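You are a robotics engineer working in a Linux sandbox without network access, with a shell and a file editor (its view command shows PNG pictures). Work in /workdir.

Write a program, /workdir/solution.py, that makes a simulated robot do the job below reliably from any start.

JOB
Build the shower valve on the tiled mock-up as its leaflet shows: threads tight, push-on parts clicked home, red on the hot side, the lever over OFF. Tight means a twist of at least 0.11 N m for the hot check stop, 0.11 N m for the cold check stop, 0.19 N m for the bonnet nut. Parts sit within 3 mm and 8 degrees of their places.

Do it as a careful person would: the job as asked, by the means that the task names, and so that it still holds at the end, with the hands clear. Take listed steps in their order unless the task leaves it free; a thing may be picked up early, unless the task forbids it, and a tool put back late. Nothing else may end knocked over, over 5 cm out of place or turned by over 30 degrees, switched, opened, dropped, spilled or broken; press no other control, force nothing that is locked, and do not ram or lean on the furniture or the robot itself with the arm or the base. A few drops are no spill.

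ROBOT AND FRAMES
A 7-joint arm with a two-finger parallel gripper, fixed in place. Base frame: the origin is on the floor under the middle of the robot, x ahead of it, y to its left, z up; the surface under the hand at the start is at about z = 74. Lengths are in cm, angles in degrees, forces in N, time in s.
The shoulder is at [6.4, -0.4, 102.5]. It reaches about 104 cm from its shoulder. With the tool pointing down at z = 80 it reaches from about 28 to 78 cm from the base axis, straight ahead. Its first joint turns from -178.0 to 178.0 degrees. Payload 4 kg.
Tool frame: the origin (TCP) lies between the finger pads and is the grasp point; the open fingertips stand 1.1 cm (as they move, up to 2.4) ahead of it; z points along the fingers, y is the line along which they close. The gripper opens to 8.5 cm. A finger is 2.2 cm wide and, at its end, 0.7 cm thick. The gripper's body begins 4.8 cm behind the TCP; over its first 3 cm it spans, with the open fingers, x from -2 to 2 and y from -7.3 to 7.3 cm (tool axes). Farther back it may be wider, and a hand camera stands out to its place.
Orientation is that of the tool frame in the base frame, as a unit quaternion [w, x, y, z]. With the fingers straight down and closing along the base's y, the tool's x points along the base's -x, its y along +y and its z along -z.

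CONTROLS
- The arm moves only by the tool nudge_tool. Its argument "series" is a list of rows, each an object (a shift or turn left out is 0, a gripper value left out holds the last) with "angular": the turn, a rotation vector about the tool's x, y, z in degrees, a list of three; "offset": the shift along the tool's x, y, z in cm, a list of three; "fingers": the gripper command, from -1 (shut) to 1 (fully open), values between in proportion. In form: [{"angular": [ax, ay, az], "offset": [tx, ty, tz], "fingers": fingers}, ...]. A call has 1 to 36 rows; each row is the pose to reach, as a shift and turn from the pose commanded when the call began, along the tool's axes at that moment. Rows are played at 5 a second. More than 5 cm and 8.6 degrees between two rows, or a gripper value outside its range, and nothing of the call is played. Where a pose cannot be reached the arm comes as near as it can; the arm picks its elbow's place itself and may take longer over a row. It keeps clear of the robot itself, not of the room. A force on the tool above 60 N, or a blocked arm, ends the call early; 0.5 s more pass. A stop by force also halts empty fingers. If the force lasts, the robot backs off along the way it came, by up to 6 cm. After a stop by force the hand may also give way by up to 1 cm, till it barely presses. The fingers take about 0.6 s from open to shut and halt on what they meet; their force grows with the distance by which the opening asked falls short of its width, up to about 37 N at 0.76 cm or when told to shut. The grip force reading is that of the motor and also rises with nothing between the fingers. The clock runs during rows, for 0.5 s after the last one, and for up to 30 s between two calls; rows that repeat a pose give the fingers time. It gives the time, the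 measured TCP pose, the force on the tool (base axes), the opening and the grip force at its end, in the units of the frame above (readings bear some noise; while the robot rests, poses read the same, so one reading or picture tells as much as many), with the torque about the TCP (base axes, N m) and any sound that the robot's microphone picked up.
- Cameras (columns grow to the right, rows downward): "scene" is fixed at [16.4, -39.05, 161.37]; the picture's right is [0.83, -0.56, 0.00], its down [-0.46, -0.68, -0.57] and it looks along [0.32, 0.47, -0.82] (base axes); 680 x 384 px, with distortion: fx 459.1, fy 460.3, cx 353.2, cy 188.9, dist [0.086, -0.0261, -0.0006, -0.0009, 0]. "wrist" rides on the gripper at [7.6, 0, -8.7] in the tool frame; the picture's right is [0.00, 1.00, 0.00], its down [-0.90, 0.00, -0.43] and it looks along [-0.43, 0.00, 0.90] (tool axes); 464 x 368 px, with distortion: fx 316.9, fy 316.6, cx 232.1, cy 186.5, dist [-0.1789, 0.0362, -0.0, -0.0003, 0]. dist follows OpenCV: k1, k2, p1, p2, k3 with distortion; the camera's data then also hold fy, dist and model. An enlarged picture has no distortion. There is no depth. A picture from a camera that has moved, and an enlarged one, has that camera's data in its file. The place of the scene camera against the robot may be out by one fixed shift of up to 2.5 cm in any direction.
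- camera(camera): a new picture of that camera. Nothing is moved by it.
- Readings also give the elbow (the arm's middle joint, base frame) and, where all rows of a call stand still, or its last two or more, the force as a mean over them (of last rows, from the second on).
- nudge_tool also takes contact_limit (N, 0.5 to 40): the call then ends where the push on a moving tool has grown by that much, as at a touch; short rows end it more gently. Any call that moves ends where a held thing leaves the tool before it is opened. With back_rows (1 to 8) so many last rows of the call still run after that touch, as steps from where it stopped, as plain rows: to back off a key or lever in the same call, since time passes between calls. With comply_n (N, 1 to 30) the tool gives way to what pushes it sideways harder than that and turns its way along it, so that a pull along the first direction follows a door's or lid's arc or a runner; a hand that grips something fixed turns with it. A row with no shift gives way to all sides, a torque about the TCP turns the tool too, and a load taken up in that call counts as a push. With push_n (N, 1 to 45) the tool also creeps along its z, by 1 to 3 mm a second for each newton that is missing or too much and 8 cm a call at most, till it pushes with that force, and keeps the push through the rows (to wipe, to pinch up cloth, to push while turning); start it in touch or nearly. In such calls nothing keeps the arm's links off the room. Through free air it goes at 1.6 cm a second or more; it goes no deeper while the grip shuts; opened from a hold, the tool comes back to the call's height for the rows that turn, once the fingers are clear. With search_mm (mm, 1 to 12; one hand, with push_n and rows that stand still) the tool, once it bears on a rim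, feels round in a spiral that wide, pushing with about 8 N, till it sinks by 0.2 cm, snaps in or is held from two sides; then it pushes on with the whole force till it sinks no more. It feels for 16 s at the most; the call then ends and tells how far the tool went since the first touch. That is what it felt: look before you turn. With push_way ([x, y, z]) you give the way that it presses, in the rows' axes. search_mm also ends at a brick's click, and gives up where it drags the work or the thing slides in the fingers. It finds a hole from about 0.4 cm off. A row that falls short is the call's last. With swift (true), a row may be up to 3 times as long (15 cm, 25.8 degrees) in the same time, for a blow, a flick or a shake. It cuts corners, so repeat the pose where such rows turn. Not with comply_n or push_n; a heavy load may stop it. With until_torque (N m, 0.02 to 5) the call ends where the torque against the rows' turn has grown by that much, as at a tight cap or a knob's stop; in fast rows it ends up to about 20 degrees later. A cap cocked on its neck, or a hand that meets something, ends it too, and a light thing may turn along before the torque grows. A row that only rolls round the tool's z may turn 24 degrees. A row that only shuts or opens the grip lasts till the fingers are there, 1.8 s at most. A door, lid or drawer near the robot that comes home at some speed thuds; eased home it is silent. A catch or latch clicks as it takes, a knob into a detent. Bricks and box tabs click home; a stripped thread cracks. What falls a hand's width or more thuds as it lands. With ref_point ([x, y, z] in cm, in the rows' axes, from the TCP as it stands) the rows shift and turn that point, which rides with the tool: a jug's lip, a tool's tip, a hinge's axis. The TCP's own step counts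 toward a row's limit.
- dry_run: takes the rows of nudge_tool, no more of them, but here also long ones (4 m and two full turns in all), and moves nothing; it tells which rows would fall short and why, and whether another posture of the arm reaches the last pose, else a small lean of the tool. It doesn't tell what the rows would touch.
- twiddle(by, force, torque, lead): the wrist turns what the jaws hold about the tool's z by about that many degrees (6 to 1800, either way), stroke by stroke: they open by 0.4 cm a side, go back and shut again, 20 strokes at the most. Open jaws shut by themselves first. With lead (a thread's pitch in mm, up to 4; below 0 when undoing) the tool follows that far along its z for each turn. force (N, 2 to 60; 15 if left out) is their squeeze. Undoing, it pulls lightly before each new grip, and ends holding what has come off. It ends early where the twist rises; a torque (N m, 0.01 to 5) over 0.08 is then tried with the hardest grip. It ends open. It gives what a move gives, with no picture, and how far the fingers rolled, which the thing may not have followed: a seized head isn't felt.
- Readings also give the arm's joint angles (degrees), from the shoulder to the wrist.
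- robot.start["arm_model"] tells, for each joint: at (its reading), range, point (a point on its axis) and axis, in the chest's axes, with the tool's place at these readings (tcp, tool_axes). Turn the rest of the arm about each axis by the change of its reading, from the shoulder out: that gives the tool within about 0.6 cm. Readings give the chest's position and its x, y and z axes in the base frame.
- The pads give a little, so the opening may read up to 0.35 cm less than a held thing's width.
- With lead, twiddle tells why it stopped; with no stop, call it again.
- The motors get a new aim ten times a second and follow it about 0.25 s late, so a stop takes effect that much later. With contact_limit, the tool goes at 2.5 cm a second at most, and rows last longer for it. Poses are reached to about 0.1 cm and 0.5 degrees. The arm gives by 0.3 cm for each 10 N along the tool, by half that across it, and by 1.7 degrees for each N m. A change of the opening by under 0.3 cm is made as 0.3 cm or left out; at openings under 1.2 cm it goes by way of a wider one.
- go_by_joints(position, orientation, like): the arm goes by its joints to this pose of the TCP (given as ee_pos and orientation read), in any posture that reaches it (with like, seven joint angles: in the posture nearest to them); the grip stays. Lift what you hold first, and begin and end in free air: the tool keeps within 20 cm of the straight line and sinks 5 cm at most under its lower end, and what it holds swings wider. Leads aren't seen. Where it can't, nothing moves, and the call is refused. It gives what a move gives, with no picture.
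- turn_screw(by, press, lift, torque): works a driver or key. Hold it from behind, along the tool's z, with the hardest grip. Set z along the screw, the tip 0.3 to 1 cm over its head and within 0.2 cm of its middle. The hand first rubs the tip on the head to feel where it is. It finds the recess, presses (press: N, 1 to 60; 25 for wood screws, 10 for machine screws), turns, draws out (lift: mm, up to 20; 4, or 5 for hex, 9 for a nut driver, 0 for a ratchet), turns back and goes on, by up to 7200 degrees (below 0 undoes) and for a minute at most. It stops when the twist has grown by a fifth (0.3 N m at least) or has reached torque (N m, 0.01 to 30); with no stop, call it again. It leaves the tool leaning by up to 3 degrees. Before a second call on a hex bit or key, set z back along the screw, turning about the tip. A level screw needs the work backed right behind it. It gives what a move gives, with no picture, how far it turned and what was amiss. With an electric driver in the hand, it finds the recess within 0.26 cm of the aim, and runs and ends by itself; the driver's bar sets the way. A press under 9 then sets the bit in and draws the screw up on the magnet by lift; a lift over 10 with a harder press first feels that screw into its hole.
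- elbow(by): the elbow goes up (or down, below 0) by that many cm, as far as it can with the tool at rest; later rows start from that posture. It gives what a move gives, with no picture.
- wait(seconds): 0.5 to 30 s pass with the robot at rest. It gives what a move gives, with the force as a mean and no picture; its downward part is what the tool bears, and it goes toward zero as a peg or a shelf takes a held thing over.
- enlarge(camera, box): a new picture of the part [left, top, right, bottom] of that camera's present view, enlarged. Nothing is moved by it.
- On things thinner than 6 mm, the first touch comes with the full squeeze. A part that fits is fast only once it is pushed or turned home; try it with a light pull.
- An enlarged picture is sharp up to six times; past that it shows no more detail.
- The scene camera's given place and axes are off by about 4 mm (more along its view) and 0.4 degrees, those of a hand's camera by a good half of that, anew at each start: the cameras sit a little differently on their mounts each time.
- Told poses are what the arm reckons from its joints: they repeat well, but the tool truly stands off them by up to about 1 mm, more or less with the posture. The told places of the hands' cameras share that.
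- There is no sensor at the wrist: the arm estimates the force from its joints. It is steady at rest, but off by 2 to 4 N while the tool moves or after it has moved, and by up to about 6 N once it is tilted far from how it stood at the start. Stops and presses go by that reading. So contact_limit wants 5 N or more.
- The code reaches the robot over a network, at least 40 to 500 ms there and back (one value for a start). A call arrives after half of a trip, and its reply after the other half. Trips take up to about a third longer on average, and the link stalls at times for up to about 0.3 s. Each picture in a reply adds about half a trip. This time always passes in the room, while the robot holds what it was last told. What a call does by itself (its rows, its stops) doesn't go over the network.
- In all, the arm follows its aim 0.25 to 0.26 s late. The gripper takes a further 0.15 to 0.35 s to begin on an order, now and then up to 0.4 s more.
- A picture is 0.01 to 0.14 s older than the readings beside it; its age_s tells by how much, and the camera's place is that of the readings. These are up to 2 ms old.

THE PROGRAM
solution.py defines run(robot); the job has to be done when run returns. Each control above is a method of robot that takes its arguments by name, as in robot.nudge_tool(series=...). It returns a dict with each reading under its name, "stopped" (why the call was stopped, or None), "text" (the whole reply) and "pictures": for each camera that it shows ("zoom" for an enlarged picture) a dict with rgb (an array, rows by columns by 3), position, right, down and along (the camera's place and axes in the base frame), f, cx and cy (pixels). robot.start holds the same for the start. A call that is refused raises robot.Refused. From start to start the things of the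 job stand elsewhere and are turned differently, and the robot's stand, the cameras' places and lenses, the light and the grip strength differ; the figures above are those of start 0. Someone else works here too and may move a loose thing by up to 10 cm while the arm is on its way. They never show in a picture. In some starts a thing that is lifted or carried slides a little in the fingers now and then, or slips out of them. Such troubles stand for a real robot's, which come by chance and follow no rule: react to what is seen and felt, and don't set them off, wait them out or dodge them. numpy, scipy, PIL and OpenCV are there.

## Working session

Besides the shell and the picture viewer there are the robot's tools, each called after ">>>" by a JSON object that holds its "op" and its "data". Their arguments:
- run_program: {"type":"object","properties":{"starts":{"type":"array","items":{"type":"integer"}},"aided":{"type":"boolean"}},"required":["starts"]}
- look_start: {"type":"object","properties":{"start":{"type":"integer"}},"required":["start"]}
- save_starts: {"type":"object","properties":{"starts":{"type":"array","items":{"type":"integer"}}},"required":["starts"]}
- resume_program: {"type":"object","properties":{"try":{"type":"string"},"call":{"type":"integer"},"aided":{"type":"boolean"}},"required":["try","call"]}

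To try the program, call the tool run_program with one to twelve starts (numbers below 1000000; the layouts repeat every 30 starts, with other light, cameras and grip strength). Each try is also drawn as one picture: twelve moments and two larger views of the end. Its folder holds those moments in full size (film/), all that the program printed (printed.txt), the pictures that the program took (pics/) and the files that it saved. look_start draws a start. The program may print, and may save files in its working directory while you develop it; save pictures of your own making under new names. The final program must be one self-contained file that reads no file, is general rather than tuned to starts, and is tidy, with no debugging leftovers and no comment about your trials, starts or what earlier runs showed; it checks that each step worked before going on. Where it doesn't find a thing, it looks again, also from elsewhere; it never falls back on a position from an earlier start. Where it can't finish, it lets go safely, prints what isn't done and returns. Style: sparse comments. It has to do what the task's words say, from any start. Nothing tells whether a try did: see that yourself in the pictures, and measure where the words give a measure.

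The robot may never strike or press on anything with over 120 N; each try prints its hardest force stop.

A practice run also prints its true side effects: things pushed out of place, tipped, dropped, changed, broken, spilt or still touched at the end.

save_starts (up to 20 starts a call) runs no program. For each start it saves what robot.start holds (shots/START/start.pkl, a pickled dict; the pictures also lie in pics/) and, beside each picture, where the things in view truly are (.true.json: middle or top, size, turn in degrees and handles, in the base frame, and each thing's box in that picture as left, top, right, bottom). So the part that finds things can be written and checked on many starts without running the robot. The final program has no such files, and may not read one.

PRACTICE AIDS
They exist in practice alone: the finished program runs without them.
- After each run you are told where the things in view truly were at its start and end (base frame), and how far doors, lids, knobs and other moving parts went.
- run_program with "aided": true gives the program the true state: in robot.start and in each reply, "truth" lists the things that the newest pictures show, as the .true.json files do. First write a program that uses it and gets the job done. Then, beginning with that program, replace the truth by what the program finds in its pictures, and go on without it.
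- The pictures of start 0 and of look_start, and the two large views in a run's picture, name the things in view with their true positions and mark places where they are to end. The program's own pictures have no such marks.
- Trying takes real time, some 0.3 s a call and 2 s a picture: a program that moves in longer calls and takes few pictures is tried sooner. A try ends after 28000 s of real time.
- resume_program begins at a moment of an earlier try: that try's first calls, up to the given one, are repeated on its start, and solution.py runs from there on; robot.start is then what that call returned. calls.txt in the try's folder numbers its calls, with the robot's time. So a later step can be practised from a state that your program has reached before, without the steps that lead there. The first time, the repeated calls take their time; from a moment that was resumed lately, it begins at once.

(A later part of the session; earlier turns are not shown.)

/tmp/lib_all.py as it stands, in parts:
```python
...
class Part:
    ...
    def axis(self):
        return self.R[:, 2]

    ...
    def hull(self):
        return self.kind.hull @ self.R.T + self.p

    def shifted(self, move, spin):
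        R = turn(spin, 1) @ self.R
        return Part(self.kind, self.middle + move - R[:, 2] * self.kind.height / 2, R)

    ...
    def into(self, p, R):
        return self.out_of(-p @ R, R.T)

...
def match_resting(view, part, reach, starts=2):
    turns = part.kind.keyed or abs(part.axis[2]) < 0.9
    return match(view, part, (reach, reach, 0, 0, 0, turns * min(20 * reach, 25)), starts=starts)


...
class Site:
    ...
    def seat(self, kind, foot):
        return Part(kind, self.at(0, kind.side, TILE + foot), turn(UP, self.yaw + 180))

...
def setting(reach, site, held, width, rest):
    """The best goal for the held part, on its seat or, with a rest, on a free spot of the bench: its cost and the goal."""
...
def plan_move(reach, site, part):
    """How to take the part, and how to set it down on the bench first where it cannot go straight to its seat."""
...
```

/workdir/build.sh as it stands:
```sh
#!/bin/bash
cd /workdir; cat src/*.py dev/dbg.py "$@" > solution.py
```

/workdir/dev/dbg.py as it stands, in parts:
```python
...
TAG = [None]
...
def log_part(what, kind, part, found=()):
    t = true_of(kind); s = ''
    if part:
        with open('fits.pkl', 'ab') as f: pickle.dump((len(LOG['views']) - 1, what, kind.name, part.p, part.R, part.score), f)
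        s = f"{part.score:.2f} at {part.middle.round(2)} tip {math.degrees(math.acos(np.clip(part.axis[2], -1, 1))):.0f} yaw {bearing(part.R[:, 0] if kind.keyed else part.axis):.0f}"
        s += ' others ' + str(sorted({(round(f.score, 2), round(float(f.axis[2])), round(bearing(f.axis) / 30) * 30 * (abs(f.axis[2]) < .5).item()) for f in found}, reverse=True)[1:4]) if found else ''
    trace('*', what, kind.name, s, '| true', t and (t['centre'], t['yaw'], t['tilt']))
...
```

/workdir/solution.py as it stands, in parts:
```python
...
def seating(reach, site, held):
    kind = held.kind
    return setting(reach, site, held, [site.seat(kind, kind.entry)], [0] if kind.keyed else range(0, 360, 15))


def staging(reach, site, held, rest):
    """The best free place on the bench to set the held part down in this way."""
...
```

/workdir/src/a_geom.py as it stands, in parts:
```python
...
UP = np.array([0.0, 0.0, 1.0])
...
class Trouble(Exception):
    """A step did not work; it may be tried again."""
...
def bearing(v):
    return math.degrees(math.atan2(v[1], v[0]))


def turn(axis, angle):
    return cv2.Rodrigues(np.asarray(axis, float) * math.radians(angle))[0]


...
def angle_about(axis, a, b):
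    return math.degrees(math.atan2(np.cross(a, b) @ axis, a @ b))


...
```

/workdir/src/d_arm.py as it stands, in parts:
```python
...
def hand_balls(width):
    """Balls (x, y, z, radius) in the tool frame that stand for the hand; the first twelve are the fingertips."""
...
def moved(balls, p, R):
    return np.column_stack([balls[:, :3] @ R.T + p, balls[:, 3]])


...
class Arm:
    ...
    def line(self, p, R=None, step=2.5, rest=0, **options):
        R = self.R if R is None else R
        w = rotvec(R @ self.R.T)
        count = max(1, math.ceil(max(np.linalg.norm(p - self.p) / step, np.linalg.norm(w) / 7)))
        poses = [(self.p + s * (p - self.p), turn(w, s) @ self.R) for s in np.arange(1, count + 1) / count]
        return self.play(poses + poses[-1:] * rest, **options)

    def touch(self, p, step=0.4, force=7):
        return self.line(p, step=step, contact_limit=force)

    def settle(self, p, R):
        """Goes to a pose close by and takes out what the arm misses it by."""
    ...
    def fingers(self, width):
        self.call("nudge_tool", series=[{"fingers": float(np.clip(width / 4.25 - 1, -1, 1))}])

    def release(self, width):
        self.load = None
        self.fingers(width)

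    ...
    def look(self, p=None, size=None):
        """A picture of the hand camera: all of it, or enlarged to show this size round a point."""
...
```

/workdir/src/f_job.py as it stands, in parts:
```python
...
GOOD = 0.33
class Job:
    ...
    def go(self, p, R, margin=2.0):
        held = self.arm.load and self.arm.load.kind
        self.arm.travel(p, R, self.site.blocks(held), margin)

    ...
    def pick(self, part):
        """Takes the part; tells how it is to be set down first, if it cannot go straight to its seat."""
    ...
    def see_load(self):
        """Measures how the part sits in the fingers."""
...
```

```bash
cd /workdir && cat src/f_job.py dev/dbg.py
```

```text
# ---------------------------------------------------------------- the job

SEARCH_ORDER = [PLATE, CARTRIDGE, NUT, RING, HOT_STOP, COLD_STOP, SPLINE, CAP, SLEEVE, LEVER]
SURVEY = [(8, -30), (-22, -30), (-22, -2), (-20, 26), (10, 26), (8, -3)]
WIDER_SURVEY = [(-8, 34), (-8, 10), (-32, 12), (-32, -16), (-8, -18), (-8, -46), (20, -40), (16, -14), (18, 14), (22, 36)]
GOOD = 0.33


class Job:
    def __init__(self, robot):
        self.robot, self.arm = robot, Arm(robot)
        self.reach = self.arm.reach
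        self.site = None
        self.doubted = []

    def go(self, p, R, margin=2.0):
        held = self.arm.load and self.arm.load.kind
        self.arm.travel(p, R, self.site.blocks(held), margin)

    def view_of(self, target, distance, size=None, along=None):
        if self.arm.width < 8.2:
            self.arm.fingers(8.5)
        self.go(*vantage(self.reach, self.site, target, distance, along))
        return self.arm.look(target, size) if size else self.arm.look()

    # -------- finding things

    def find_mockup(self):
        arm, scene = self.arm, View(self.robot.start["pictures"]["scene"])
        arm.line(at_height(arm.p, max(arm.p[2], 103)))
        arm.untangle()
        score, middle, yaw = spot_mockup(scene)
        aims = [middle] * (score > 0.5) + [at_height(self.reach.shoulder + 58 * heading(a), TILE) for a in (0, -45, 45)]
        for aim in aims:
            arm.travel(*camera_pose(aim, 34, self.reach.azimuth(aim) + 90, 0), arm.mockup)
            score, middle, yaw = spot_mockup(arm.look())
            if score > 0.6:
                try:
                    return self.calibrate(middle, yaw)
                except Trouble as trouble:
                    print(trouble)
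        raise GiveUp("the mock-up was not found")

    def calibrate(self, middle, yaw):
        arm, site, views = self.arm, Site(middle, yaw), []
        self.site = site
        for u, v, distance, roll, tilt in [(0, 0, 26, 90, 0), (1, 9, 15, 90, 0), (1, -9, 15, 90, 0), (-4, -14, 36, 0, 20),
                                           (0, 0, 24, 0, 0), (-4, 14, 36, 0, 20), (1, 9, 15, -90, 0), (1, -9, 15, -90, 0)]:
            self.go(*camera_pose(site.at(u, v, TILE), distance, yaw + roll, tilt))
            TAG[0] = "calib"  # DBG
            views.append(arm.look())
        site.middle, site.yaw, arm.shift, arm.error = fit_mockup(views, middle, yaw)
        pickle.dump((site.middle, site.yaw, arm.shift, arm.error), open("mock.pkl", "wb"))  # DBG
        spots = np.array([site.at(u, v, TILE) for u in (-6, 6) for v in (-6, -3, 3, 6)])
        arm.tile = np.median([sample(view.log, view.project(spots)) for view in views[3:6]], axis=(0, 1))
        arm.mockup = site.mockup

    def candidates(self, view, kind, rests, levels):
        found = [part for level in levels for rest in rests
                 for part in sightings(view, kind, rest, level, self.site.open_at(level, kind))]
        return [part for part in found
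                if not any(old.kind is kind and np.linalg.norm(old.middle - part.middle) < 1.5 for old in self.doubted)]

    def survey(self):
        """Looks over the bench and notes the leaflet and each part's likeliest place."""
        site, views = self.site, []
        for u, v in SURVEY:
            TAG[0] = "survey"  # DBG
            views.append(self.overview(site.at(u, v)))
        site.leaflet = find_leaflet(views, site.middle, site.yaw)
        for kind in SEARCH_ORDER:
            found = [part for view in views for part in self.candidates(view, kind, kind.rests[:1], [BENCH])]
            backing = [sum(other.score ** 2 for other in found if np.linalg.norm(other.middle - part.middle) < 1) * part.score
                       for part in found]
            if found and max(part.score for part in found) > 0.25:
                site.loose[kind] = found[np.argmax(backing)]
            log_part("survey", kind, site.loose.get(kind))  # DBG

    def overview(self, target):
        p, R = camera_pose(target, 42, self.site.yaw, LENS_TILT)
        if strain(self.reach, p, R, hand_balls(8.5), self.site.blocks(), 3) > 2:
            return self.view_of(target, 38)
        if self.arm.width < 8.2:
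            self.arm.fingers(8.5)
        self.go(p, R)
        return self.arm.look()

    def inspect(self, guess):
        """A close look at where the part should be; gives it as it rests there, or None."""
        kind, level = guess.kind, min(self.site.levels(), key=lambda z: abs(z - guess.hull[:, 2].min()))
        for _ in range(2):
            lying = abs(guess.axis[2]) < 0.5
            TAG[0] = "inspect " + kind.name  # DBG
            view = self.view_of(guess.middle, max(20, 1.7 * kind.span), kind.span + 5, guess.axis if lying else None)
            found = self.candidates(view, kind, kind.rests, [level]) + [match_resting(view, guess, 0.6)]
            part = max(found, key=lambda fit: fit.score)
            if abs(part.axis[2]) < 0.5 and not kind.keyed:
                found.append(match_resting(view, part.shifted(0, UP * 180), 0.3))
                part = max(found, key=lambda fit: fit.score)
            log_part("inspect", kind, part, found)  # DBG
            if part.score < GOOD:
                return None
            if np.linalg.norm(part.middle - guess.middle) < 2 and (abs(part.axis[2]) > 0.5 or abs(part.axis @ guess.axis) > 0.8):
                break
            guess = part
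        return part

    def locate(self, kind, near=None):
        """Finds the part: where it was last, then round about there, then all over the bench."""
        site = self.site
        last = site.loose.get(kind)
        part = last and self.inspect(last)
        if not part:
            site.loose.pop(kind, None)
            self.doubted = [last] if last else []
            near = last.middle if last else near if near is not None else site.middle
            aims = [at_height(near, BENCH)] + sorted((site.at(u, v) for u, v in SURVEY), key=lambda p: np.linalg.norm(p - near))
            aims += sorted((site.at(u, v) for u, v in WIDER_SURVEY), key=lambda p: np.linalg.norm(p - near))
            part = self.search(kind, aims)
        site.loose[kind] = part
        return part

    def search(self, kind, aims):
        weak = []
        for aim in aims:
            try:
                TAG[0] = "search " + kind.name  # DBG
                found = self.candidates(self.overview(aim), kind, kind.rests, self.site.levels())
                for guess in sorted(found, key=lambda fit: -fit.score)[:2]:
                    log_part("sight", kind, guess)  # DBG
                    if guess.score > GOOD and not any(np.linalg.norm(old.middle - guess.middle) < 1.5 for old in self.doubted):
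                        part = self.inspect(guess)
                        if part:
                            return part
                        self.doubted.append(guess)
            except Trouble as trouble:
                print(f"looking for the {kind.name}: {trouble}")
                self.back_off()
        raise GiveUp(f"the {kind.name} was not found")

    # -------- moving parts

    def pick(self, part):
        """Takes the part; tells how it is to be set down first, if it cannot go straight to its seat."""
        arm, kind = self.arm, part.kind
        for _ in range(3):
            (p, R), rest = plan_move(self.reach, self.site, part)
            tips = moved(hand_balls(kind.width + 1.5), p, R)[:12, 2].min()
            hover = p + UP * (part.hull[:, 2].max() + 1.2 - tips)
            self.go(hover, R, margin=1.0)
            arm.fingers(kind.width + 1.5)
            TAG[0] = "hover " + kind.name  # DBG
            seen = match_resting(arm.look(part.middle, kind.span + 3), part, 0.8)
            log_part("hover", kind, seen)  # DBG
            if seen.score < 0.6 * GOOD + 0.2 * part.score:
                raise Trouble("it is not where it was")
            self.site.loose[kind] = seen
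            swing = bearing(seen.axis) - bearing(part.axis) if abs(part.axis[2]) < 0.9 else 0
            p, R = seen.middle + turn(UP, swing) @ (p - part.middle), turn(UP, swing) @ R
            shift, part = np.abs(seen.hull - part.hull).max(), seen
            if shift < 0.6:
                break
        arm.settle(at_height(p, hover[2]), R)
        if arm.touch(p, step=0.5):
            raise Trouble("the fingers met something on their way down")
        arm.settle(p, R)
        arm.fingers(0)
        if abs(arm.width - kind.width + 0.05) > 0.35:
            raise Trouble(f"the jaws closed to {arm.width:.1f} cm")
        held = part.squared_to(R).into(*arm.measured())
        held.p[1] = 0
        arm.load, arm.held_width = held, arm.width
        arm.line(arm.p + UP * 2.5, step=0.8)
        del self.site.loose[kind]
        return rest

    def see_load(self):
        """Measures how the part sits in the fingers."""
        arm, held = self.arm, self.arm.load
        TAG[0] = "held " + held.kind.name  # DBG
        view = arm.look(held.out_of(arm.p, arm.R).middle, held.kind.span + 3.5)
        part, spin = held.out_of(*view.tool), 10 * held.kind.keyed * abs(held.axis[2])
        seen = match(view, part, (0.3, 0.1, 0.3, 0, 3, spin), view.tool[1])
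        wide = match(view, part, (1.5, 0.1, 1.8, 0, 35, spin), view.tool[1], starts=5)
        log_held(held, seen.into(*view.tool), wide.into(*view.tool))  # DBG
        seen = wide if wide.score > seen.score + 0.04 else seen
        if seen.score < 0.25:
            return False
        arm.load = seen.into(*view.tool)
        return True

    def lower(self, goal, clear):
        """Brings the held part over the goal, its foot at the height clear, and lowers it till it touches."""
        arm = self.arm
        p, R = hand_for(arm.load, goal)
        arm.settle(p + UP * (clear - goal.p[2]), R)
        arm.touch(p - UP * 0.3, step=0.3)
        return arm.load.out_of(*arm.measured()).p[2] - goal.p[2]

    def let_go(self):
        arm = self.arm
        part = arm.load.out_of(*arm.measured())
        arm.release(min(part.kind.width + 1.0, 8.5))
        return part

    def set_down(self, rest):
        arm = self.arm
        self.see_load()
        goal = staging(self.reach, self.site, arm.load, rest)[1]
        if goal is None:
            goal = staging(self.reach, self.site, arm.load, (90, 0))[1]
        if goal is None:
            raise Trouble("there is no place to set it down")
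        p, R = hand_for(arm.load, goal)
        self.go(p + UP * 2, R)
        self.see_load()
        self.lower(goal, goal.p[2] + 2)
        self.site.loose[goal.kind] = goal
        self.let_go()
        arm.line(arm.p + UP * (goal.kind.height + 1), step=1.5)

    def set_in(self):
        """Sets the held part on its seat; False if the hand holds it in a way that does not allow that."""
        arm, site, kind = self.arm, self.site, self.arm.load.kind
        clear = max([TILE + 1.2] + [part.hull[:, 2].max() for part in site.built.values()]) + 1.0
        goal = seating(self.reach, site, arm.load)[1]
        for attempt in range(3):
            for _ in range(3):
                if goal is None:
                    return False
                p, R = hand_for(arm.load, goal)
                self.go(p + UP * (clear - goal.p[2]), R, margin=0.9)
                before = arm.load
                self.see_load()
                if np.abs(arm.load.hull - before.hull).max() < 0.35:
                    break
                goal = seating(self.reach, site, arm.load)[1]
            short = self.lower(goal, clear)
            print("DBG short", round(short, 2), arm.sounds)
            if short > 0.35:
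                still = [{"offset": [0, 0, 0]}] * 3
                arm.call("nudge_tool", series=still, push_n=12, search_mm=3, push_way=(-arm.R[2]).tolist())
                short = arm.load.out_of(*arm.measured()).p[2] - goal.p[2]
                print("DBG searched", round(short, 2), arm.sounds)
            if short <= 0.35:
                site.built[kind] = site.seat(kind, kind.entry)
                self.let_go()
                return True
            arm.line(arm.p + UP * (clear - goal.p[2] - short), step=0.8)
        return False

    def stand_over(self, kind, opening, tips):
        """Brings the upright hand over the seated part, its fingertips at this height when at this opening."""
        arm, site = self.arm, self.site
        top = max(part.hull[:, 2].max() for part in site.built.values())
        p = at_height(site.seat(kind, 0).p, tips + fingertip(opening))
        blocks = np.vstack([site.blocks(kind), *(row for body in kind.bodies[1:] for row in body.blocks(site.built[kind].p, site.built[kind].R))])
        now = hand_angles(arm.R)[0]
        yaw = min(now + np.arange(-180, 180, 15), key=lambda a: abs(a - now) / 200 + strain(
            self.reach, p, hand_axes(a), hand_balls(opening), blocks))
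        return p, hand_axes(yaw), top

    def tighten(self, kind):
        arm, site = self.arm, self.site
        p, R, top = self.stand_over(kind, kind.width, TILE + kind.entry + kind.floor + 0.3)
        if np.linalg.norm(rotvec(R @ arm.R.T)) > 6:
            arm.line(at_height(arm.p, top + 3.2), step=1.5)
            self.go(at_height(p, top + 3.2), R, margin=0.8)
            arm.settle(at_height(p, top + 3.2), R)
            if arm.touch(p, step=0.5):
                raise Trouble("the fingers met something on their way down")
        arm.settle(p, R)
        for _ in range(4):
            reply = arm.call("twiddle", by=1500, lead=1.5, torque=kind.torque)
            print("DBG twiddle", round(p[2] - arm.p[2], 2), reply["stopped"], reply["text"].splitlines()[-1][:200])
            if reply["stopped"]:
                break
        arm.line(at_height(arm.p, top + 3.2), step=1.5)
        if "rose to the torque" not in str(reply["stopped"]):
            raise Trouble("it did not come tight")

    def press(self, kind, force):
        """Bears on the seated part with the fingertips; gives the height of its foot over the tile."""
        arm, (opening, height) = self.arm, kind.press
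        p, R, top = self.stand_over(kind, opening, TILE + kind.entry + height + 0.6)
        hover = at_height(p, top + 3.2)
        if arm.p[2] < hover[2] - 0.1:
            arm.line(at_height(arm.p, hover[2]), step=1.5)
        self.go(hover, R, margin=0.5)
        arm.fingers(opening)
        arm.settle(hover, R)
        tip = fingertip(arm.width)
        if not arm.touch(at_height(p, TILE + kind.home + height + tip - 0.5), step=0.3):
            arm.line(hover, step=1.5)
            raise Trouble("it is not on its seat")
        print("DBG touch", round(arm.measured()[0][2] - tip - height - TILE, 2), end=" ")
        for push in range(15, force + 1, 10):
            if "snap" not in arm.sounds:
                arm.call("nudge_tool", series=[{"offset": [0, 0, 0]}] * 6, push_n=push)
                print("DBG push", push, round(arm.measured()[0][2] - tip - height - TILE, 2), arm.sounds, end=" ")
        foot = arm.measured()[0][2] - tip - height - TILE
        print("DBG foot", round(foot, 2))
        arm.line(hover, step=1.5)
        return foot

    def fasten(self, kind):
        if kind.torque:
            self.tighten(kind)
        foot = self.press(kind, 0 if kind.torque else 45)
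        self.site.built[kind] = self.site.seat(kind, foot)
        TAG[0] = "built " + kind.name  # DBG
        self.arm.fingers(8.5); self.arm.look(self.site.built[kind].middle, kind.span + 4)  # DBG

    def back_off(self):
        arm = self.arm
        arm.p, arm.R = arm.measured()
        if arm.load is None and 0.5 < arm.width < 7:
            arm.fingers(arm.width + 1)
        arm.line(arm.p + UP * 5, step=1.5)

    def install(self, kind):
        near = None
        for _ in range(8):
            try:
                self.arm.sounds = ""
                rest = self.pick(self.locate(kind, near))
                if rest is None and self.set_in():
                    return self.fasten(kind)
                self.set_down(rest or (0, 0))
            except Trouble as trouble:
                print(f"{kind.name}: {trouble}")
                near = self.arm.measured()[0]
                if self.arm.load is not None:
                    raise GiveUp("trouble with a held part")
                self.site.built.pop(kind, None)
                self.back_off()
        raise GiveUp(f"the {kind.name} would not go in")


def run(robot):
    robot = Spy(robot)  # DBG
    job = Job(robot)
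    try:
        job.find_mockup()
        job.survey()
        for kind in STEPS:
            print("DBG ==", kind.name, job.arm.reply["time_s"])
            job.install(kind)
    except (GiveUp, Trouble) as reason:
        print("Stopped:", reason)


import pickle, time
LOG = {"views": [], "calls": []}
def trace(*a):
    with open('trace.txt', 'a') as f: print(*a, file=f)
def log_call(arm, name, arguments):
    r = arm.reply
    ex = [l[:260] for l in r['text'].split('\n') if not l.startswith(('time_s','ee_pos','orientation','contact_force','torque','gripper_w','grip_force','joint','elbow','chest','mean force'))]
    a = {k: v for k, v in arguments.items() if k not in ('series', 'position', 'orientation', 'like', 'push_way')}
    trace(' ', r['time_s'], name[:5], len(arguments.get('series', [])), a or '', r['ee_pos'], np.round(hand_angles(arm.measured()[1]), 1).tolist(), 'F', r['contact_force'], 'w', r['gripper_width'], 'j', np.round(r['joint angles']).astype(int).tolist(), ex or '')
TAG = [None]
LAST = {}
def log_view(arm, view, picture):
    held = arm.load and (arm.load.kind.name, arm.load.p, arm.load.R)
    rec = dict(picture={k: v for k, v in picture.items() if k != 'rgb'}, png=cv2.imencode('.png', picture['rgb'])[1], reading=view.reading, opening=view.opening, shift=arm.shift, error=arm.error, tag=TAG[0], truth=LAST.get('truth'), t=arm.reply['time_s'], held=held, tile=arm.tile)
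    with open('views.pkl', 'ab') as f: pickle.dump(rec, f)
    LOG['views'].append(0)
    trace('  view', len(LOG['views']) - 1, TAG[0])
def true_of(kind):
    for t in LAST.get('all', {}).values():
        if t['name'].endswith(kind.name): return t
def log_part(what, kind, part, found=()):
    t = true_of(kind); s = ''
    if part:
        with open('fits.pkl', 'ab') as f: pickle.dump((len(LOG['views']) - 1, what, kind.name, part.p, part.R, part.score), f)
        s = f"{part.score:.2f} at {part.middle.round(2)} tip {math.degrees(math.acos(np.clip(part.axis[2], -1, 1))):.0f} yaw {bearing(part.R[:, 0] if kind.keyed else part.axis):.0f}"
        s += ' others ' + str(sorted({(round(f.score, 2), round(float(f.axis[2])), round(bearing(f.axis) / 30) * 30 * (abs(f.axis[2]) < .5).item()) for f in found}, reverse=True)[1:4]) if found else ''
    trace('*', what, kind.name, s, '| true', t and (t['centre'], t['yaw'], t['tilt']))
def log_held(held, *fits):
    for f in fits:
        with open('fits.pkl', 'ab') as g: pickle.dump((len(LOG['views']) - 1, 'held', f.kind.name, f.p, f.R, f.score), g)
    t = true_of(held.kind)
    trace('* held', held.kind.name, *[f"{f.score:.2f} d {(f.middle - held.middle).round(2)} w {rotvec(f.R @ held.R.T).round(1)}" for f in fits], '| true', t and (t['centre'], t['yaw'], t['tilt']))
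class Spy:
    def __init__(s, robot): s._r = robot; s.start = robot.start; s.Refused = robot.Refused; s._note(robot.start)
    def _note(s, r):
        LAST['truth'] = r.get('truth')
        for t in r.get('truth') or []: LAST.setdefault('all', {})[t['name']] = t
    def __getattr__(s, n):
        f = getattr(s._r, n)
        def g(**k):
            r = f(**k)
            if r.get('pictures'): s._note(r)
            return r
        return g
_print = print
def print(*a, **k):
    if 'file' not in k:
        trace('#', *a)
        if str(a[0]).startswith('DBG'): return
    _print(*a, **k)
```

View /workdir/start0/pics/000_scene.png

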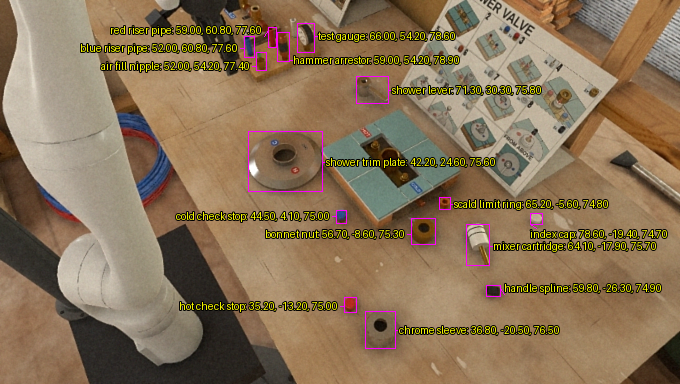

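```bash
cd /workdir && ls pics | head -80; cat dev/p1.py dev/data.py dev/tr.py; ls runs; cat shots/0/pics/000_scene.true.json | head -c 3500
```

```text
m.png
m2.png
import sys, time, json; sys.path.insert(0,'/workdir/dev')
from tr import *
L = load_src()
np.set_printoptions(precision=1, suppress=True, linewidth=200)
def describe(reach, site, part):
    k = part.kind
    L.vantage(reach, site, part.middle, max(20, 1.7 * k.span), part.axis if abs(part.axis[2]) < .5 else None)
    g, rest = L.plan_move(reach, site, part)
    c, goal = L.setting(reach, site, g.held, g.width, rest)
    p2, R2 = L.hand_for(g.held, goal); a = L.hand_angles(g.R)
    return f"{k.name.split()[-1]} r{reach.radius(g.p):.0f} w{g.width}+{g.opening - g.width:.1f} t{a[1]:.0f}b{a[2]:.0f}>{L.hand_angles(R2)[1]:.0f}" + (f' STAGE{rest[0]}' if rest else '') + f' c{c:.1f}', c, rest
if __name__ == '__main__':
  for r in sorted(glob.glob('runs/011_*') + glob.glob('runs/012_*'))[int(sys.argv[1])::int(sys.argv[2])]:
    views, truth, mid, yaw = load_run(L, r); s = r.split('start')[1]
    reach = L.Reach(pickle.load(open(f'shots/{s}/start.pkl', 'rb')))
    site = L.Site(mid, yaw); site.leaflet = L.find_leaflet([v for v in views if v.tag == 'survey'], mid, yaw)
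    site.loose = {p.kind: p for p in truth.values()}
    out = []; t0 = time.time()
    for k in L.STEPS:
        part = site.loose.get(k)
        if part:
            try:
                txt, c, rest = describe(reach, site, part)
                if k in (L.CARTRIDGE, L.SPLINE, L.LEVER) or c > 2.5 or rest: out.append(txt)
            except L.Trouble as e: out.append(f'{k.name} FAIL {e} {(part.middle - mid) @ L.turn(L.UP, yaw)} r{reach.radius(part.middle):.0f}')
            del site.loose[k]
        site.built[k] = site.seat(k, k.home)
    print(s, '; '.join(out), round(time.time() - t0))
import pickle, glob, sys, os, numpy as np, cv2
def load_src(extra=()):
    import types
    code = ''.join(open(f).read() for f in sorted(glob.glob('/workdir/src/*.py')) + list(extra))
    open('/tmp/lib_all.py', 'w').write(code)
    sys.path.insert(0, '/tmp'); import importlib, lib_all; importlib.reload(lib_all)
    return lib_all
def records(folder):
    out = []
    with open(os.path.join(folder, 'views.pkl'), 'rb') as f:
        while True:
            try: out.append(pickle.load(f))
            except EOFError: return out
def view_of(L, rec):
    pic = dict(rec['picture']); pic['rgb'] = cv2.imdecode(rec['png'], cv2.IMREAD_UNCHANGED)
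    v = L.View(pic).mount(rec['shift'], rec['error']); v.reading = rec['reading']; v.opening = rec['opening']; v.rec = rec
    return v
def save(name, tiles, cols):
    h = max(t.shape[0] for t in tiles); w = max(t.shape[1] for t in tiles)
    rows = -(-len(tiles) // cols); im = np.zeros((rows * h, cols * w, 3), np.uint8)
    for i, t in enumerate(tiles):
        if t.ndim == 2: t = np.dstack([t] * 3)
        im[i // cols * h:i // cols * h + t.shape[0], i % cols * w:i % cols * w + t.shape[1]] = t
    cv2.imwrite(name, im[..., ::-1])
from data import *
NAMES = {'hot check stop': 'HOT_STOP', 'cold check stop': 'COLD_STOP', 'mixer cartridge': 'CARTRIDGE', 'bonnet nut': 'NUT', 'scald limit ring': 'RING', 'chrome sleeve': 'SLEEVE', 'shower trim plate': 'PLATE', 'handle spline': 'SPLINE', 'shower lever': 'LEVER', 'index cap': 'CAP'}
def true_part(L, th):
    k = getattr(L, NAMES[th['name']]); c = np.array(th['centre'], float)
    rest = (90, 0) if th['tilt'] > 45 else (0, 0); yaw = th['yaw']
    if k is L.LEVER: yaw -= 90; c = c - 3.25 * L.heading(yaw)
    if k is L.PLATE: yaw -= 90
    return k.resting(rest, c, yaw, 74.0)
def draw(L, v, part, scale=1, im=None, col=(0,255,0)):
    if im is None: im = cv2.resize(v.rgb.astype(np.uint8), None, fx=scale, fy=scale, interpolation=cv2.INTER_CUBIC)
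    e, t, pp, pa = part.seen_from(v.origin)
    for x, y in (v.project(e) + .5) * scale - .5: cv2.circle(im, (int(round(x*4)), int(round(y*4))), 4, col, -1, cv2.LINE_AA, 2)
    return im
def load_run(L, r):
    recs = records(r); mid, yaw, shift, error = pickle.load(open(r + '/mock.pkl', 'rb'))[:4]
    views = []
    for x in recs:
        x['shift'], x['error'] = shift, error
        v = view_of(L, x); v.mockup = np.array([L.block(mid, yaw, 11, 11, 0, L.TILE)]); v.tag = x['tag'] or ''; views.append(v)
    cal = [v for v in views if v.tag == 'calib'][0]
    pts = mid + np.array([[a, b, 0] for a in (-7, 7) for b in (-7, -3, 3, 7)]) @ L.turn(L.UP, yaw).T
    tile = np.median(L.sample(cal.log, cal.project(pts)), 0)
    truth = {}
    for v in views:
        v.tile = tile
        for t in v.rec['truth'] or []:
            if t['name'] in NAMES: truth[t['name']] = true_part(L, t)
    return views, truth, mid, yaw
002_start0
003_start0
004_start0
005_start0
006_start0
007_start0
008_start0
009_start0
010_start0
011_start0
011_start11
012_start1
012_start2
012_start3
012_start4
012_start5
012_start6
012_start7
012_start8
{"time_s": 0.0, "things": [{"name": "scald limit ring", "centre": [65.2, -5.6, 74.8], "size": [2.1, 2.1, 1.6], "yaw": 154.0, "tilt": 0, "foot_top_z": [74.0, 75.6], "box": [439, 197, 450, 209]}, {"name": "chrome sleeve", "centre": [36.8, -20.5, 76.5], "size": [5.3, 5.3, 5.0], "yaw": 81.0, "tilt": 0, "foot_top_z": [74.0, 79.0], "box": [365, 311, 395, 348]}, {"name": "shower trim plate", "centre": [42.2, 24.6, 75.6], "size": [17.0, 17.0, 3.3], "yaw": 90.0, "tilt": 0, "foot_top_z": [74.0, 77.3], "box": [248, 131, 322, 191]}, {"name": "hot check stop", "centre": [35.2, -13.2, 75.0], "size": [2.1, 2.1, 2.0], "yaw": 112.0, "tilt": 0, "foot_top_z": [74.0, 76.0], "box":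 [344, 297, 356, 312]}, {"name": "cold check stop", "centre": [44.5, 4.1, 75.0], "size": [2.1, 2.1, 2.0], "yaw": -56.0, "tilt": 0, "foot_top_z": [74.0, 76.0], "box": [336, 210, 346, 223]}, {"name": "mixer cartridge", "centre": [64.1, -17.9, 75.7], "size": [3.5, 3.5, 8.5], "yaw": -116.0, "tilt": 90, "foot_top_z": [74.0, 77.5], "box": [466, 224, 489, 265]}, {"name": "bonnet nut", "centre": [56.7, -8.6, 75.3], "size": [4.7, 4.7, 2.7], "yaw": 31.0, "tilt": 0, "foot_top_z": [74.0, 76.7], "box": [411, 218, 435, 244]}, {"name": "handle spline", "centre": [59.8, -26.3, 74.9], "size": [1.8, 1.8, 2.2], "yaw": 137.0, "tilt": 90, "foot_top_z": [74.0, 75.8], "box": [486, 285, 500, 296]}, {"name": "shower lever", "centre": [71.3, 30.3, 75.8], "size": [4.0, 10.5, 3.6], "yaw": 8.0, "tilt": 0, "foot_top_z": [74.0, 77.6], "box": [356, 76, 388, 103]}, {"name": "index cap", "centre": [78.6, -19.4, 74.7], "size": [2.2, 2.2, 1.5], "yaw": 144.0, "tilt": 0, "foot_top_z": [74.0, 75.5], "box": [530, 213, 542, 224]}, {"name": "air fill nipple", "centre": [52.0, 54.2, 77.4], "size": [2.5, 2.2, 6.9], "yaw": -90.0, "tilt": 0, "foot_top_z": [74.0, 80.9], "box": [256, 52, 266, 70]}, {"name": "hammer arrestor", "centre": [59.0, 54.2, 78.9], "size": [2.6, 2.6, 9.8], "yaw": -90.0, "tilt": 0, "foot_top_z": [74.0, 83.8], "box": [277, 32, 289, 61]}, {"name": "blue riser pipe", "centre": [52.0, 60.8, 77.6], "size": [1.6, 1.6, 7.2], "yaw": -90.0, "tilt": 0, "foot_top_z": [74.0, 81.2], "box": [244, 36, 254, 57]}, {"name": "test gauge", "centre": [66.0, 54.2, 78.6], "size": [5.2, 2.2, 9.2], "yaw": -90.0, "tilt": 0, "foot_top_z": [74.0, 83.2], "box": [297, 23, 314, 52]}, {"name": "red riser pipe", "centre": [59.0, 60.8, 77.6], "size": [1.6, 1.6, 7.2], "yaw": -90.0, "tilt": 0, "foot_top_z": [74.0, 81.2], "box": [268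, 27, 276, 47]}]}
```

```bash
cd /workdir && python3 - <<'EOF'
import re
s = open('src/f_job.py').read()
a = s.index('    def pick(self, part):'); b = s.index('    def see_load(self):')
s = s[:a] + '''    def pick(self, part):
        """Takes the part; tells how it is to be set down first, if it cannot go straight to its seat."""
        arm, kind = self.arm, part.kind
        for _ in range(3):
            grasp, rest = plan_move(self.reach, self.site, part)
            tips = moved(hand_balls(grasp.opening), grasp.p, grasp.R)[:12, 2].min()
            back = grasp.away * (part.hull[:, 2].max() + 1.2 - tips) / grasp.away[2]
            self.go(grasp.p + back, grasp.R, margin=1.0)
            arm.fingers(grasp.opening)
            TAG[0] = "hover " + kind.name  # DBG
            seen = match_resting(arm.look(part.middle, kind.span + 3), part, 0.8)
            log_part("hover", kind, seen)  # DBG
            if seen.score < 0.6 * GOOD + 0.2 * part.score:
                raise Trouble("it is not where it was")
            self.site.loose[kind] = seen
            swing = turn(UP, bearing(seen.axis) - bearing(part.axis) if abs(part.axis[2]) < 0.9 else 0)
            p, R = seen.middle + swing @ (grasp.p - part.middle), swing @ grasp.R
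            shift, part = np.abs(seen.hull - part.hull).max(), seen
            if shift < 0.6:
                break
        arm.settle(p + back, R)
        if arm.touch(p, step=0.5):
            raise Trouble("the fingers met something on their way down")
        arm.settle(p, R)
        arm.fingers(0)
        if abs(arm.width - grasp.width + 0.05) > 0.35:
            raise Trouble(f"the jaws closed to {arm.width:.1f} cm")
        arm.load, arm.held_width = grasp.held, arm.width
        if kind.keyed:
            spin = angle_about(grasp.held.axis, grasp.held.R[:, 0], part.into(p, R).R[:, 0])
            arm.load = grasp.held.shifted(0, grasp.held.axis * spin)
        arm.line(arm.p + UP * 2.5, step=0.8)
        del self.site.loose[kind]
        return rest

''' + s[b:]
s = s.replace("arm.release(min(part.kind.width + 1.0, 8.5))", "arm.release(arm.held_width + 0.9)")
s = s.replace("staging(self.reach, self.site, arm.load, rest)", "setting(self.reach, self.site, arm.load, arm.held_width, rest)")
s = s.replace("staging(self.reach, self.site, arm.load, (90, 0))", "setting(self.reach, self.site, arm.load, arm.held_width, (90, 0))")
s = s.replace("seating(self.reach, site, arm.load)", "setting(self.reach, site, arm.load, arm.held_width, None)")
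open('src/f_job.py', 'w').write(s)
EOF
./build.sh && python3 -c "import solution"
```

```text
(no output)
```

>>> {"op": "run_program", "data": {"starts": [0,11], "aided": true}}

```text
start 0: the program crashed; ended at 1 s after 1 calls; force stops 0; side effects: none; picture: runs/013_start0/film.png
truly, at the start (base frame, cm): scald limit ring middle [65.2, -5.6, 74.8], turned 154.0 degrees; chrome sleeve middle [36.8, -20.5, 76.5], turned 81.0 degrees; shower trim plate middle [42.2, 24.6, 75.6], turned 90.0 degrees; hot check stop middle [35.2, -13.2, 75.0], turned 112.0 degrees; cold check stop middle [44.5, 4.1, 75.0], turned -56.0 degrees; mixer cartridge middle [64.1, -17.9, 75.7], turned -116.0 degrees; bonnet nut middle [56.7, -8.6, 75.3], turned 31.0 degrees; handle spline middle [59.8, -26.3, 74.9], turned 137.0 degrees; shower lever middle [71.3, 30.3, 75.8], turned 8.0 degrees; index cap middle [78.6, -19.4, 74.7], turned 144.0 degrees; air fill nipple middle [52.0, 54.2, 77.4], turned -90.0 degrees; hammer arrestor middle [59.0, 54.2, 78.9], turned -90.0 degrees; blue riser pipe middle [52.0, 60.8, 77.6], turned -90.0 degrees; test gauge middle [66.0, 54.2, 78.6], turned -90.0 degrees; red riser pipe middle [59.0, 60.8, 77.6], turned -90.0 degrees
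truly, at the end (base frame, cm): scald limit ring middle [65.2, -5.6, 74.8], turned 154.0 degrees; chrome sleeve middle [36.8, -20.5, 76.5], turned 81.0 degrees; shower trim plate middle [42.2, 24.6, 75.6], turned 90.0 degrees; hot check stop middle [35.2, -13.2, 75.0], turned 112.0 degrees; cold check stop middle [44.5, 4.1, 75.0], turned -56.0 degrees; mixer cartridge middle [64.1, -17.9, 75.7], turned -116.0 degrees; bonnet nut middle [56.7, -8.6, 75.3], turned 31.0 degrees; handle spline middle [59.8, -26.3, 74.9], turned 137.0 degrees; shower lever middle [71.3, 30.3, 75.8], turned 8.0 degrees; index cap middle [78.6, -19.4, 74.7], turned 144.0 degrees; air fill nipple middle [52.0, 54.2, 77.4], turned -90.0 degrees; hammer arrestor middle [59.0, 54.2, 78.9], turned -90.0 degrees; blue riser pipe middle [52.0, 60.8, 77.6], turned -90.0 degrees; test gauge middle [66.0, 54.2, 78.6], turned -90.0 degrees; red riser pipe middle [59.0, 60.8, 77.6], turned -90.0 degrees
Traceback (most recent call last):
  File "solution.py", line 1405, in run
    job.find_mockup()
    ~~~~~~~~~~~~~~~^^
  File "solution.py", line 1093, in find_mockup
    aims = [middle] * (score > 0.5) + [at_height(self.reach.shoulder + 58 * heading(a), TILE) for a in (0, -45, 45)]
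           ~~~~~~~~~^~~~~~~~~~~~~~~
TypeError: can't multiply sequence by non-int of type 'numpy.bool'

start 11: the program crashed; ended at 18 s after 2 calls; force stops 0; side effects: none; picture: runs/013_start11/film.png
truly, at the start (base frame, cm): scald limit ring middle [55.6, -31.1, 74.8], turned 58.0 degrees; chrome sleeve middle [73.5, -46.4, 76.5], turned 46.0 degrees; shower trim plate middle [46.1, 17.7, 75.6], turned -177.0 degrees; hot check stop middle [56.9, -51.2, 75.0], turned 3.0 degrees; cold check stop middle [41.7, -16.9, 75.0], turned -151.0 degrees; mixer cartridge middle [74.9, -3.4, 75.7], turned 75.0 degrees; bonnet nut middle [49.3, -33.4, 75.3], turned -174.0 degrees; handle spline middle [67.3, -29.3, 74.9], turned 97.0 degrees; shower lever middle [87.0, 20.9, 75.8], turned 100.0 degrees; index cap middle [55.2, -23.3, 74.7], turned -18.0 degrees
truly, at the end (base frame, cm): scald limit ring middle [55.6, -31.1, 74.8], turned 58.0 degrees; chrome sleeve middle [73.5, -46.4, 76.5], turned 46.0 degrees; shower trim plate middle [46.1, 17.7, 75.6], turned -177.0 degrees; hot check stop middle [56.9, -51.2, 75.0], turned 3.0 degrees; cold check stop middle [41.7, -16.9, 75.0], turned -151.0 degrees; mixer cartridge middle [74.9, -3.4, 75.7], turned 75.0 degrees; bonnet nut middle [49.3, -33.4, 75.3], turned -174.0 degrees; handle spline middle [67.3, -29.3, 74.9], turned 97.0 degrees; shower lever middle [87.0, 20.9, 75.8], turned 100.0 degrees; index cap middle [55.2, -23.3, 74.7], turned -18.0 degrees
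Traceback (most recent call last):
  File "solution.py", line 1405, in run
    job.find_mockup()
    ~~~~~~~~~~~~~~~^^
  File "solution.py", line 1093, in find_mockup
    aims = [middle] * (score > 0.5) + [at_height(self.reach.shoulder + 58 * heading(a), TILE) for a in (0, -45, 45)]
           ~~~~~~~~~^~~~~~~~~~~~~~~
TypeError: can't multiply sequence by non-int of type 'numpy.bool'
```

```bash
cd /workdir && sed -i 's/\[middle\] \* (score > 0.5)/[middle] * int(score > 0.5)/' src/f_job.py && ./build.sh && cat runs/013_start11/trace.txt
```

```text
  1.3 nudge 1  [44.21, -1.71, 104.4] [179.8, -0.1, -0.0] F [0.1, -0.3, -0.1] w 8.51 j [121, -43, 80, 96, 42, 92, 137] 
  17.8 go_by 0  [44.22, -1.76, 104.38] [179.8, -0.0, 0.1] F [0.2, 0.1, -0.7] w 8.51 j [7, 11, 12, 95, -2, 74, -175] 
```

>>> {"op": "run_program", "data": {"starts": [0,11], "aided": true}}

```text
start 0: the program ran to its end; ended at 580 s after 192 calls; force stops 0; side effects: none; picture: runs/014_start0/film.png
truly, at the start (base frame, cm): scald limit ring middle [65.2, -5.6, 74.8], turned 154.0 degrees; chrome sleeve middle [36.8, -20.5, 76.5], turned 81.0 degrees; shower trim plate middle [42.2, 24.6, 75.6], turned 90.0 degrees; hot check stop middle [35.2, -13.2, 75.0], turned 112.0 degrees; cold check stop middle [44.5, 4.1, 75.0], turned -56.0 degrees; mixer cartridge middle [64.1, -17.9, 75.7], turned -116.0 degrees; bonnet nut middle [56.7, -8.6, 75.3], turned 31.0 degrees; handle spline middle [59.8, -26.3, 74.9], turned 137.0 degrees; shower lever middle [71.3, 30.3, 75.8], turned 8.0 degrees; index cap middle [78.6, -19.4, 74.7], turned 144.0 degrees; air fill nipple middle [52.0, 54.2, 77.4], turned -90.0 degrees; hammer arrestor middle [59.0, 54.2, 78.9], turned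 -90.0 degrees; blue riser pipe middle [52.0, 60.8, 77.6], turned -90.0 degrees; test gauge middle [66.0, 54.2, 78.6], turned -90.0 degrees; red riser pipe middle [59.0, 60.8, 77.6], turned -90.0 degrees
truly, at the end (base frame, cm): scald limit ring middle [65.2, -5.6, 74.8], turned 154.0 degrees; chrome sleeve middle [36.8, -20.5, 76.5], turned 81.0 degrees; shower trim plate middle [42.2, 24.6, 75.6], turned 90.0 degrees; hot check stop middle [60.0, 13.5, 80.2], turned -150.0 degrees; cold check stop middle [60.0, 2.5, 80.2], turned -20.0 degrees; mixer cartridge middle [60.0, 8.0, 82.3], turned 75.0 degrees; bonnet nut middle [56.7, -8.6, 75.3], turned 31.0 degrees; handle spline middle [59.8, -26.3, 74.9], turned 137.0 degrees; shower lever middle [71.3, 30.3, 75.8], turned 8.0 degrees; index cap middle [78.6, -19.4, 74.7], turned 144.0 degrees
mixer cartridge: the arm fell short of its aim
Stopped: the mixer cartridge was not found

start 11: the program ran to its end; ended at 621 s after 211 calls; force stops 0; side effects: none; picture: runs/014_start11/film.png
truly, at the start (base frame, cm): scald limit ring middle [55.6, -31.1, 74.8], turned 58.0 degrees; chrome sleeve middle [73.5, -46.4, 76.5], turned 46.0 degrees; shower trim plate middle [46.1, 17.7, 75.6], turned -177.0 degrees; hot check stop middle [56.9, -51.2, 75.0], turned 3.0 degrees; cold check stop middle [41.7, -16.9, 75.0], turned -151.0 degrees; mixer cartridge middle [74.9, -3.4, 75.7], turned 75.0 degrees; bonnet nut middle [49.3, -33.4, 75.3], turned -174.0 degrees; handle spline middle [67.3, -29.3, 74.9], turned 97.0 degrees; shower lever middle [87.0, 20.9, 75.8], turned 100.0 degrees; index cap middle [55.2, -23.3, 74.7], turned -18.0 degrees
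truly, at the end (base frame, cm): scald limit ring middle [55.6, -31.1, 74.8], turned 58.0 degrees; chrome sleeve middle [73.5, -46.4, 76.5], turned 46.0 degrees; shower trim plate middle [46.1, 17.7, 75.6], turned -177.0 degrees; hot check stop middle [60.0, -1.5, 80.2], turned 10.0 degrees; cold check stop middle [60.0, -12.5, 80.2], turned -162.0 degrees; mixer cartridge middle [75.0, -3.7, 75.7], turned 160.0 degrees; bonnet nut middle [49.3, -33.4, 75.3], turned -174.0 degrees; handle spline middle [67.3, -29.3, 74.9], turned 97.0 degrees; shower lever middle [87.0, 20.9, 75.8], turned 100.0 degrees; index cap middle [55.2, -23.3, 74.7], turned -18.0 degrees; shower valve leaflet middle [88.9, -7.0, 87.3], turned -90.0 degrees; test gauge middle [66.0, 39.2, 78.6], turned -90.0 degrees; hammer arrestor middle [59.0, 39.2, 78.9], turned -90.0 degrees
mixer cartridge: the fingers met something on their way down
mixer cartridge: the fingers met something on their way down
mixer cartridge: the fingers met something on their way down
mixer cartridge: the fingers met something on their way down
mixer cartridge: the fingers met something on their way down
mixer cartridge: the fingers met something on their way down
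mixer cartridge: the fingers met something on their way down
mixer cartridge: the fingers met something on their way down
Stopped: the mixer cartridge would not go in
```

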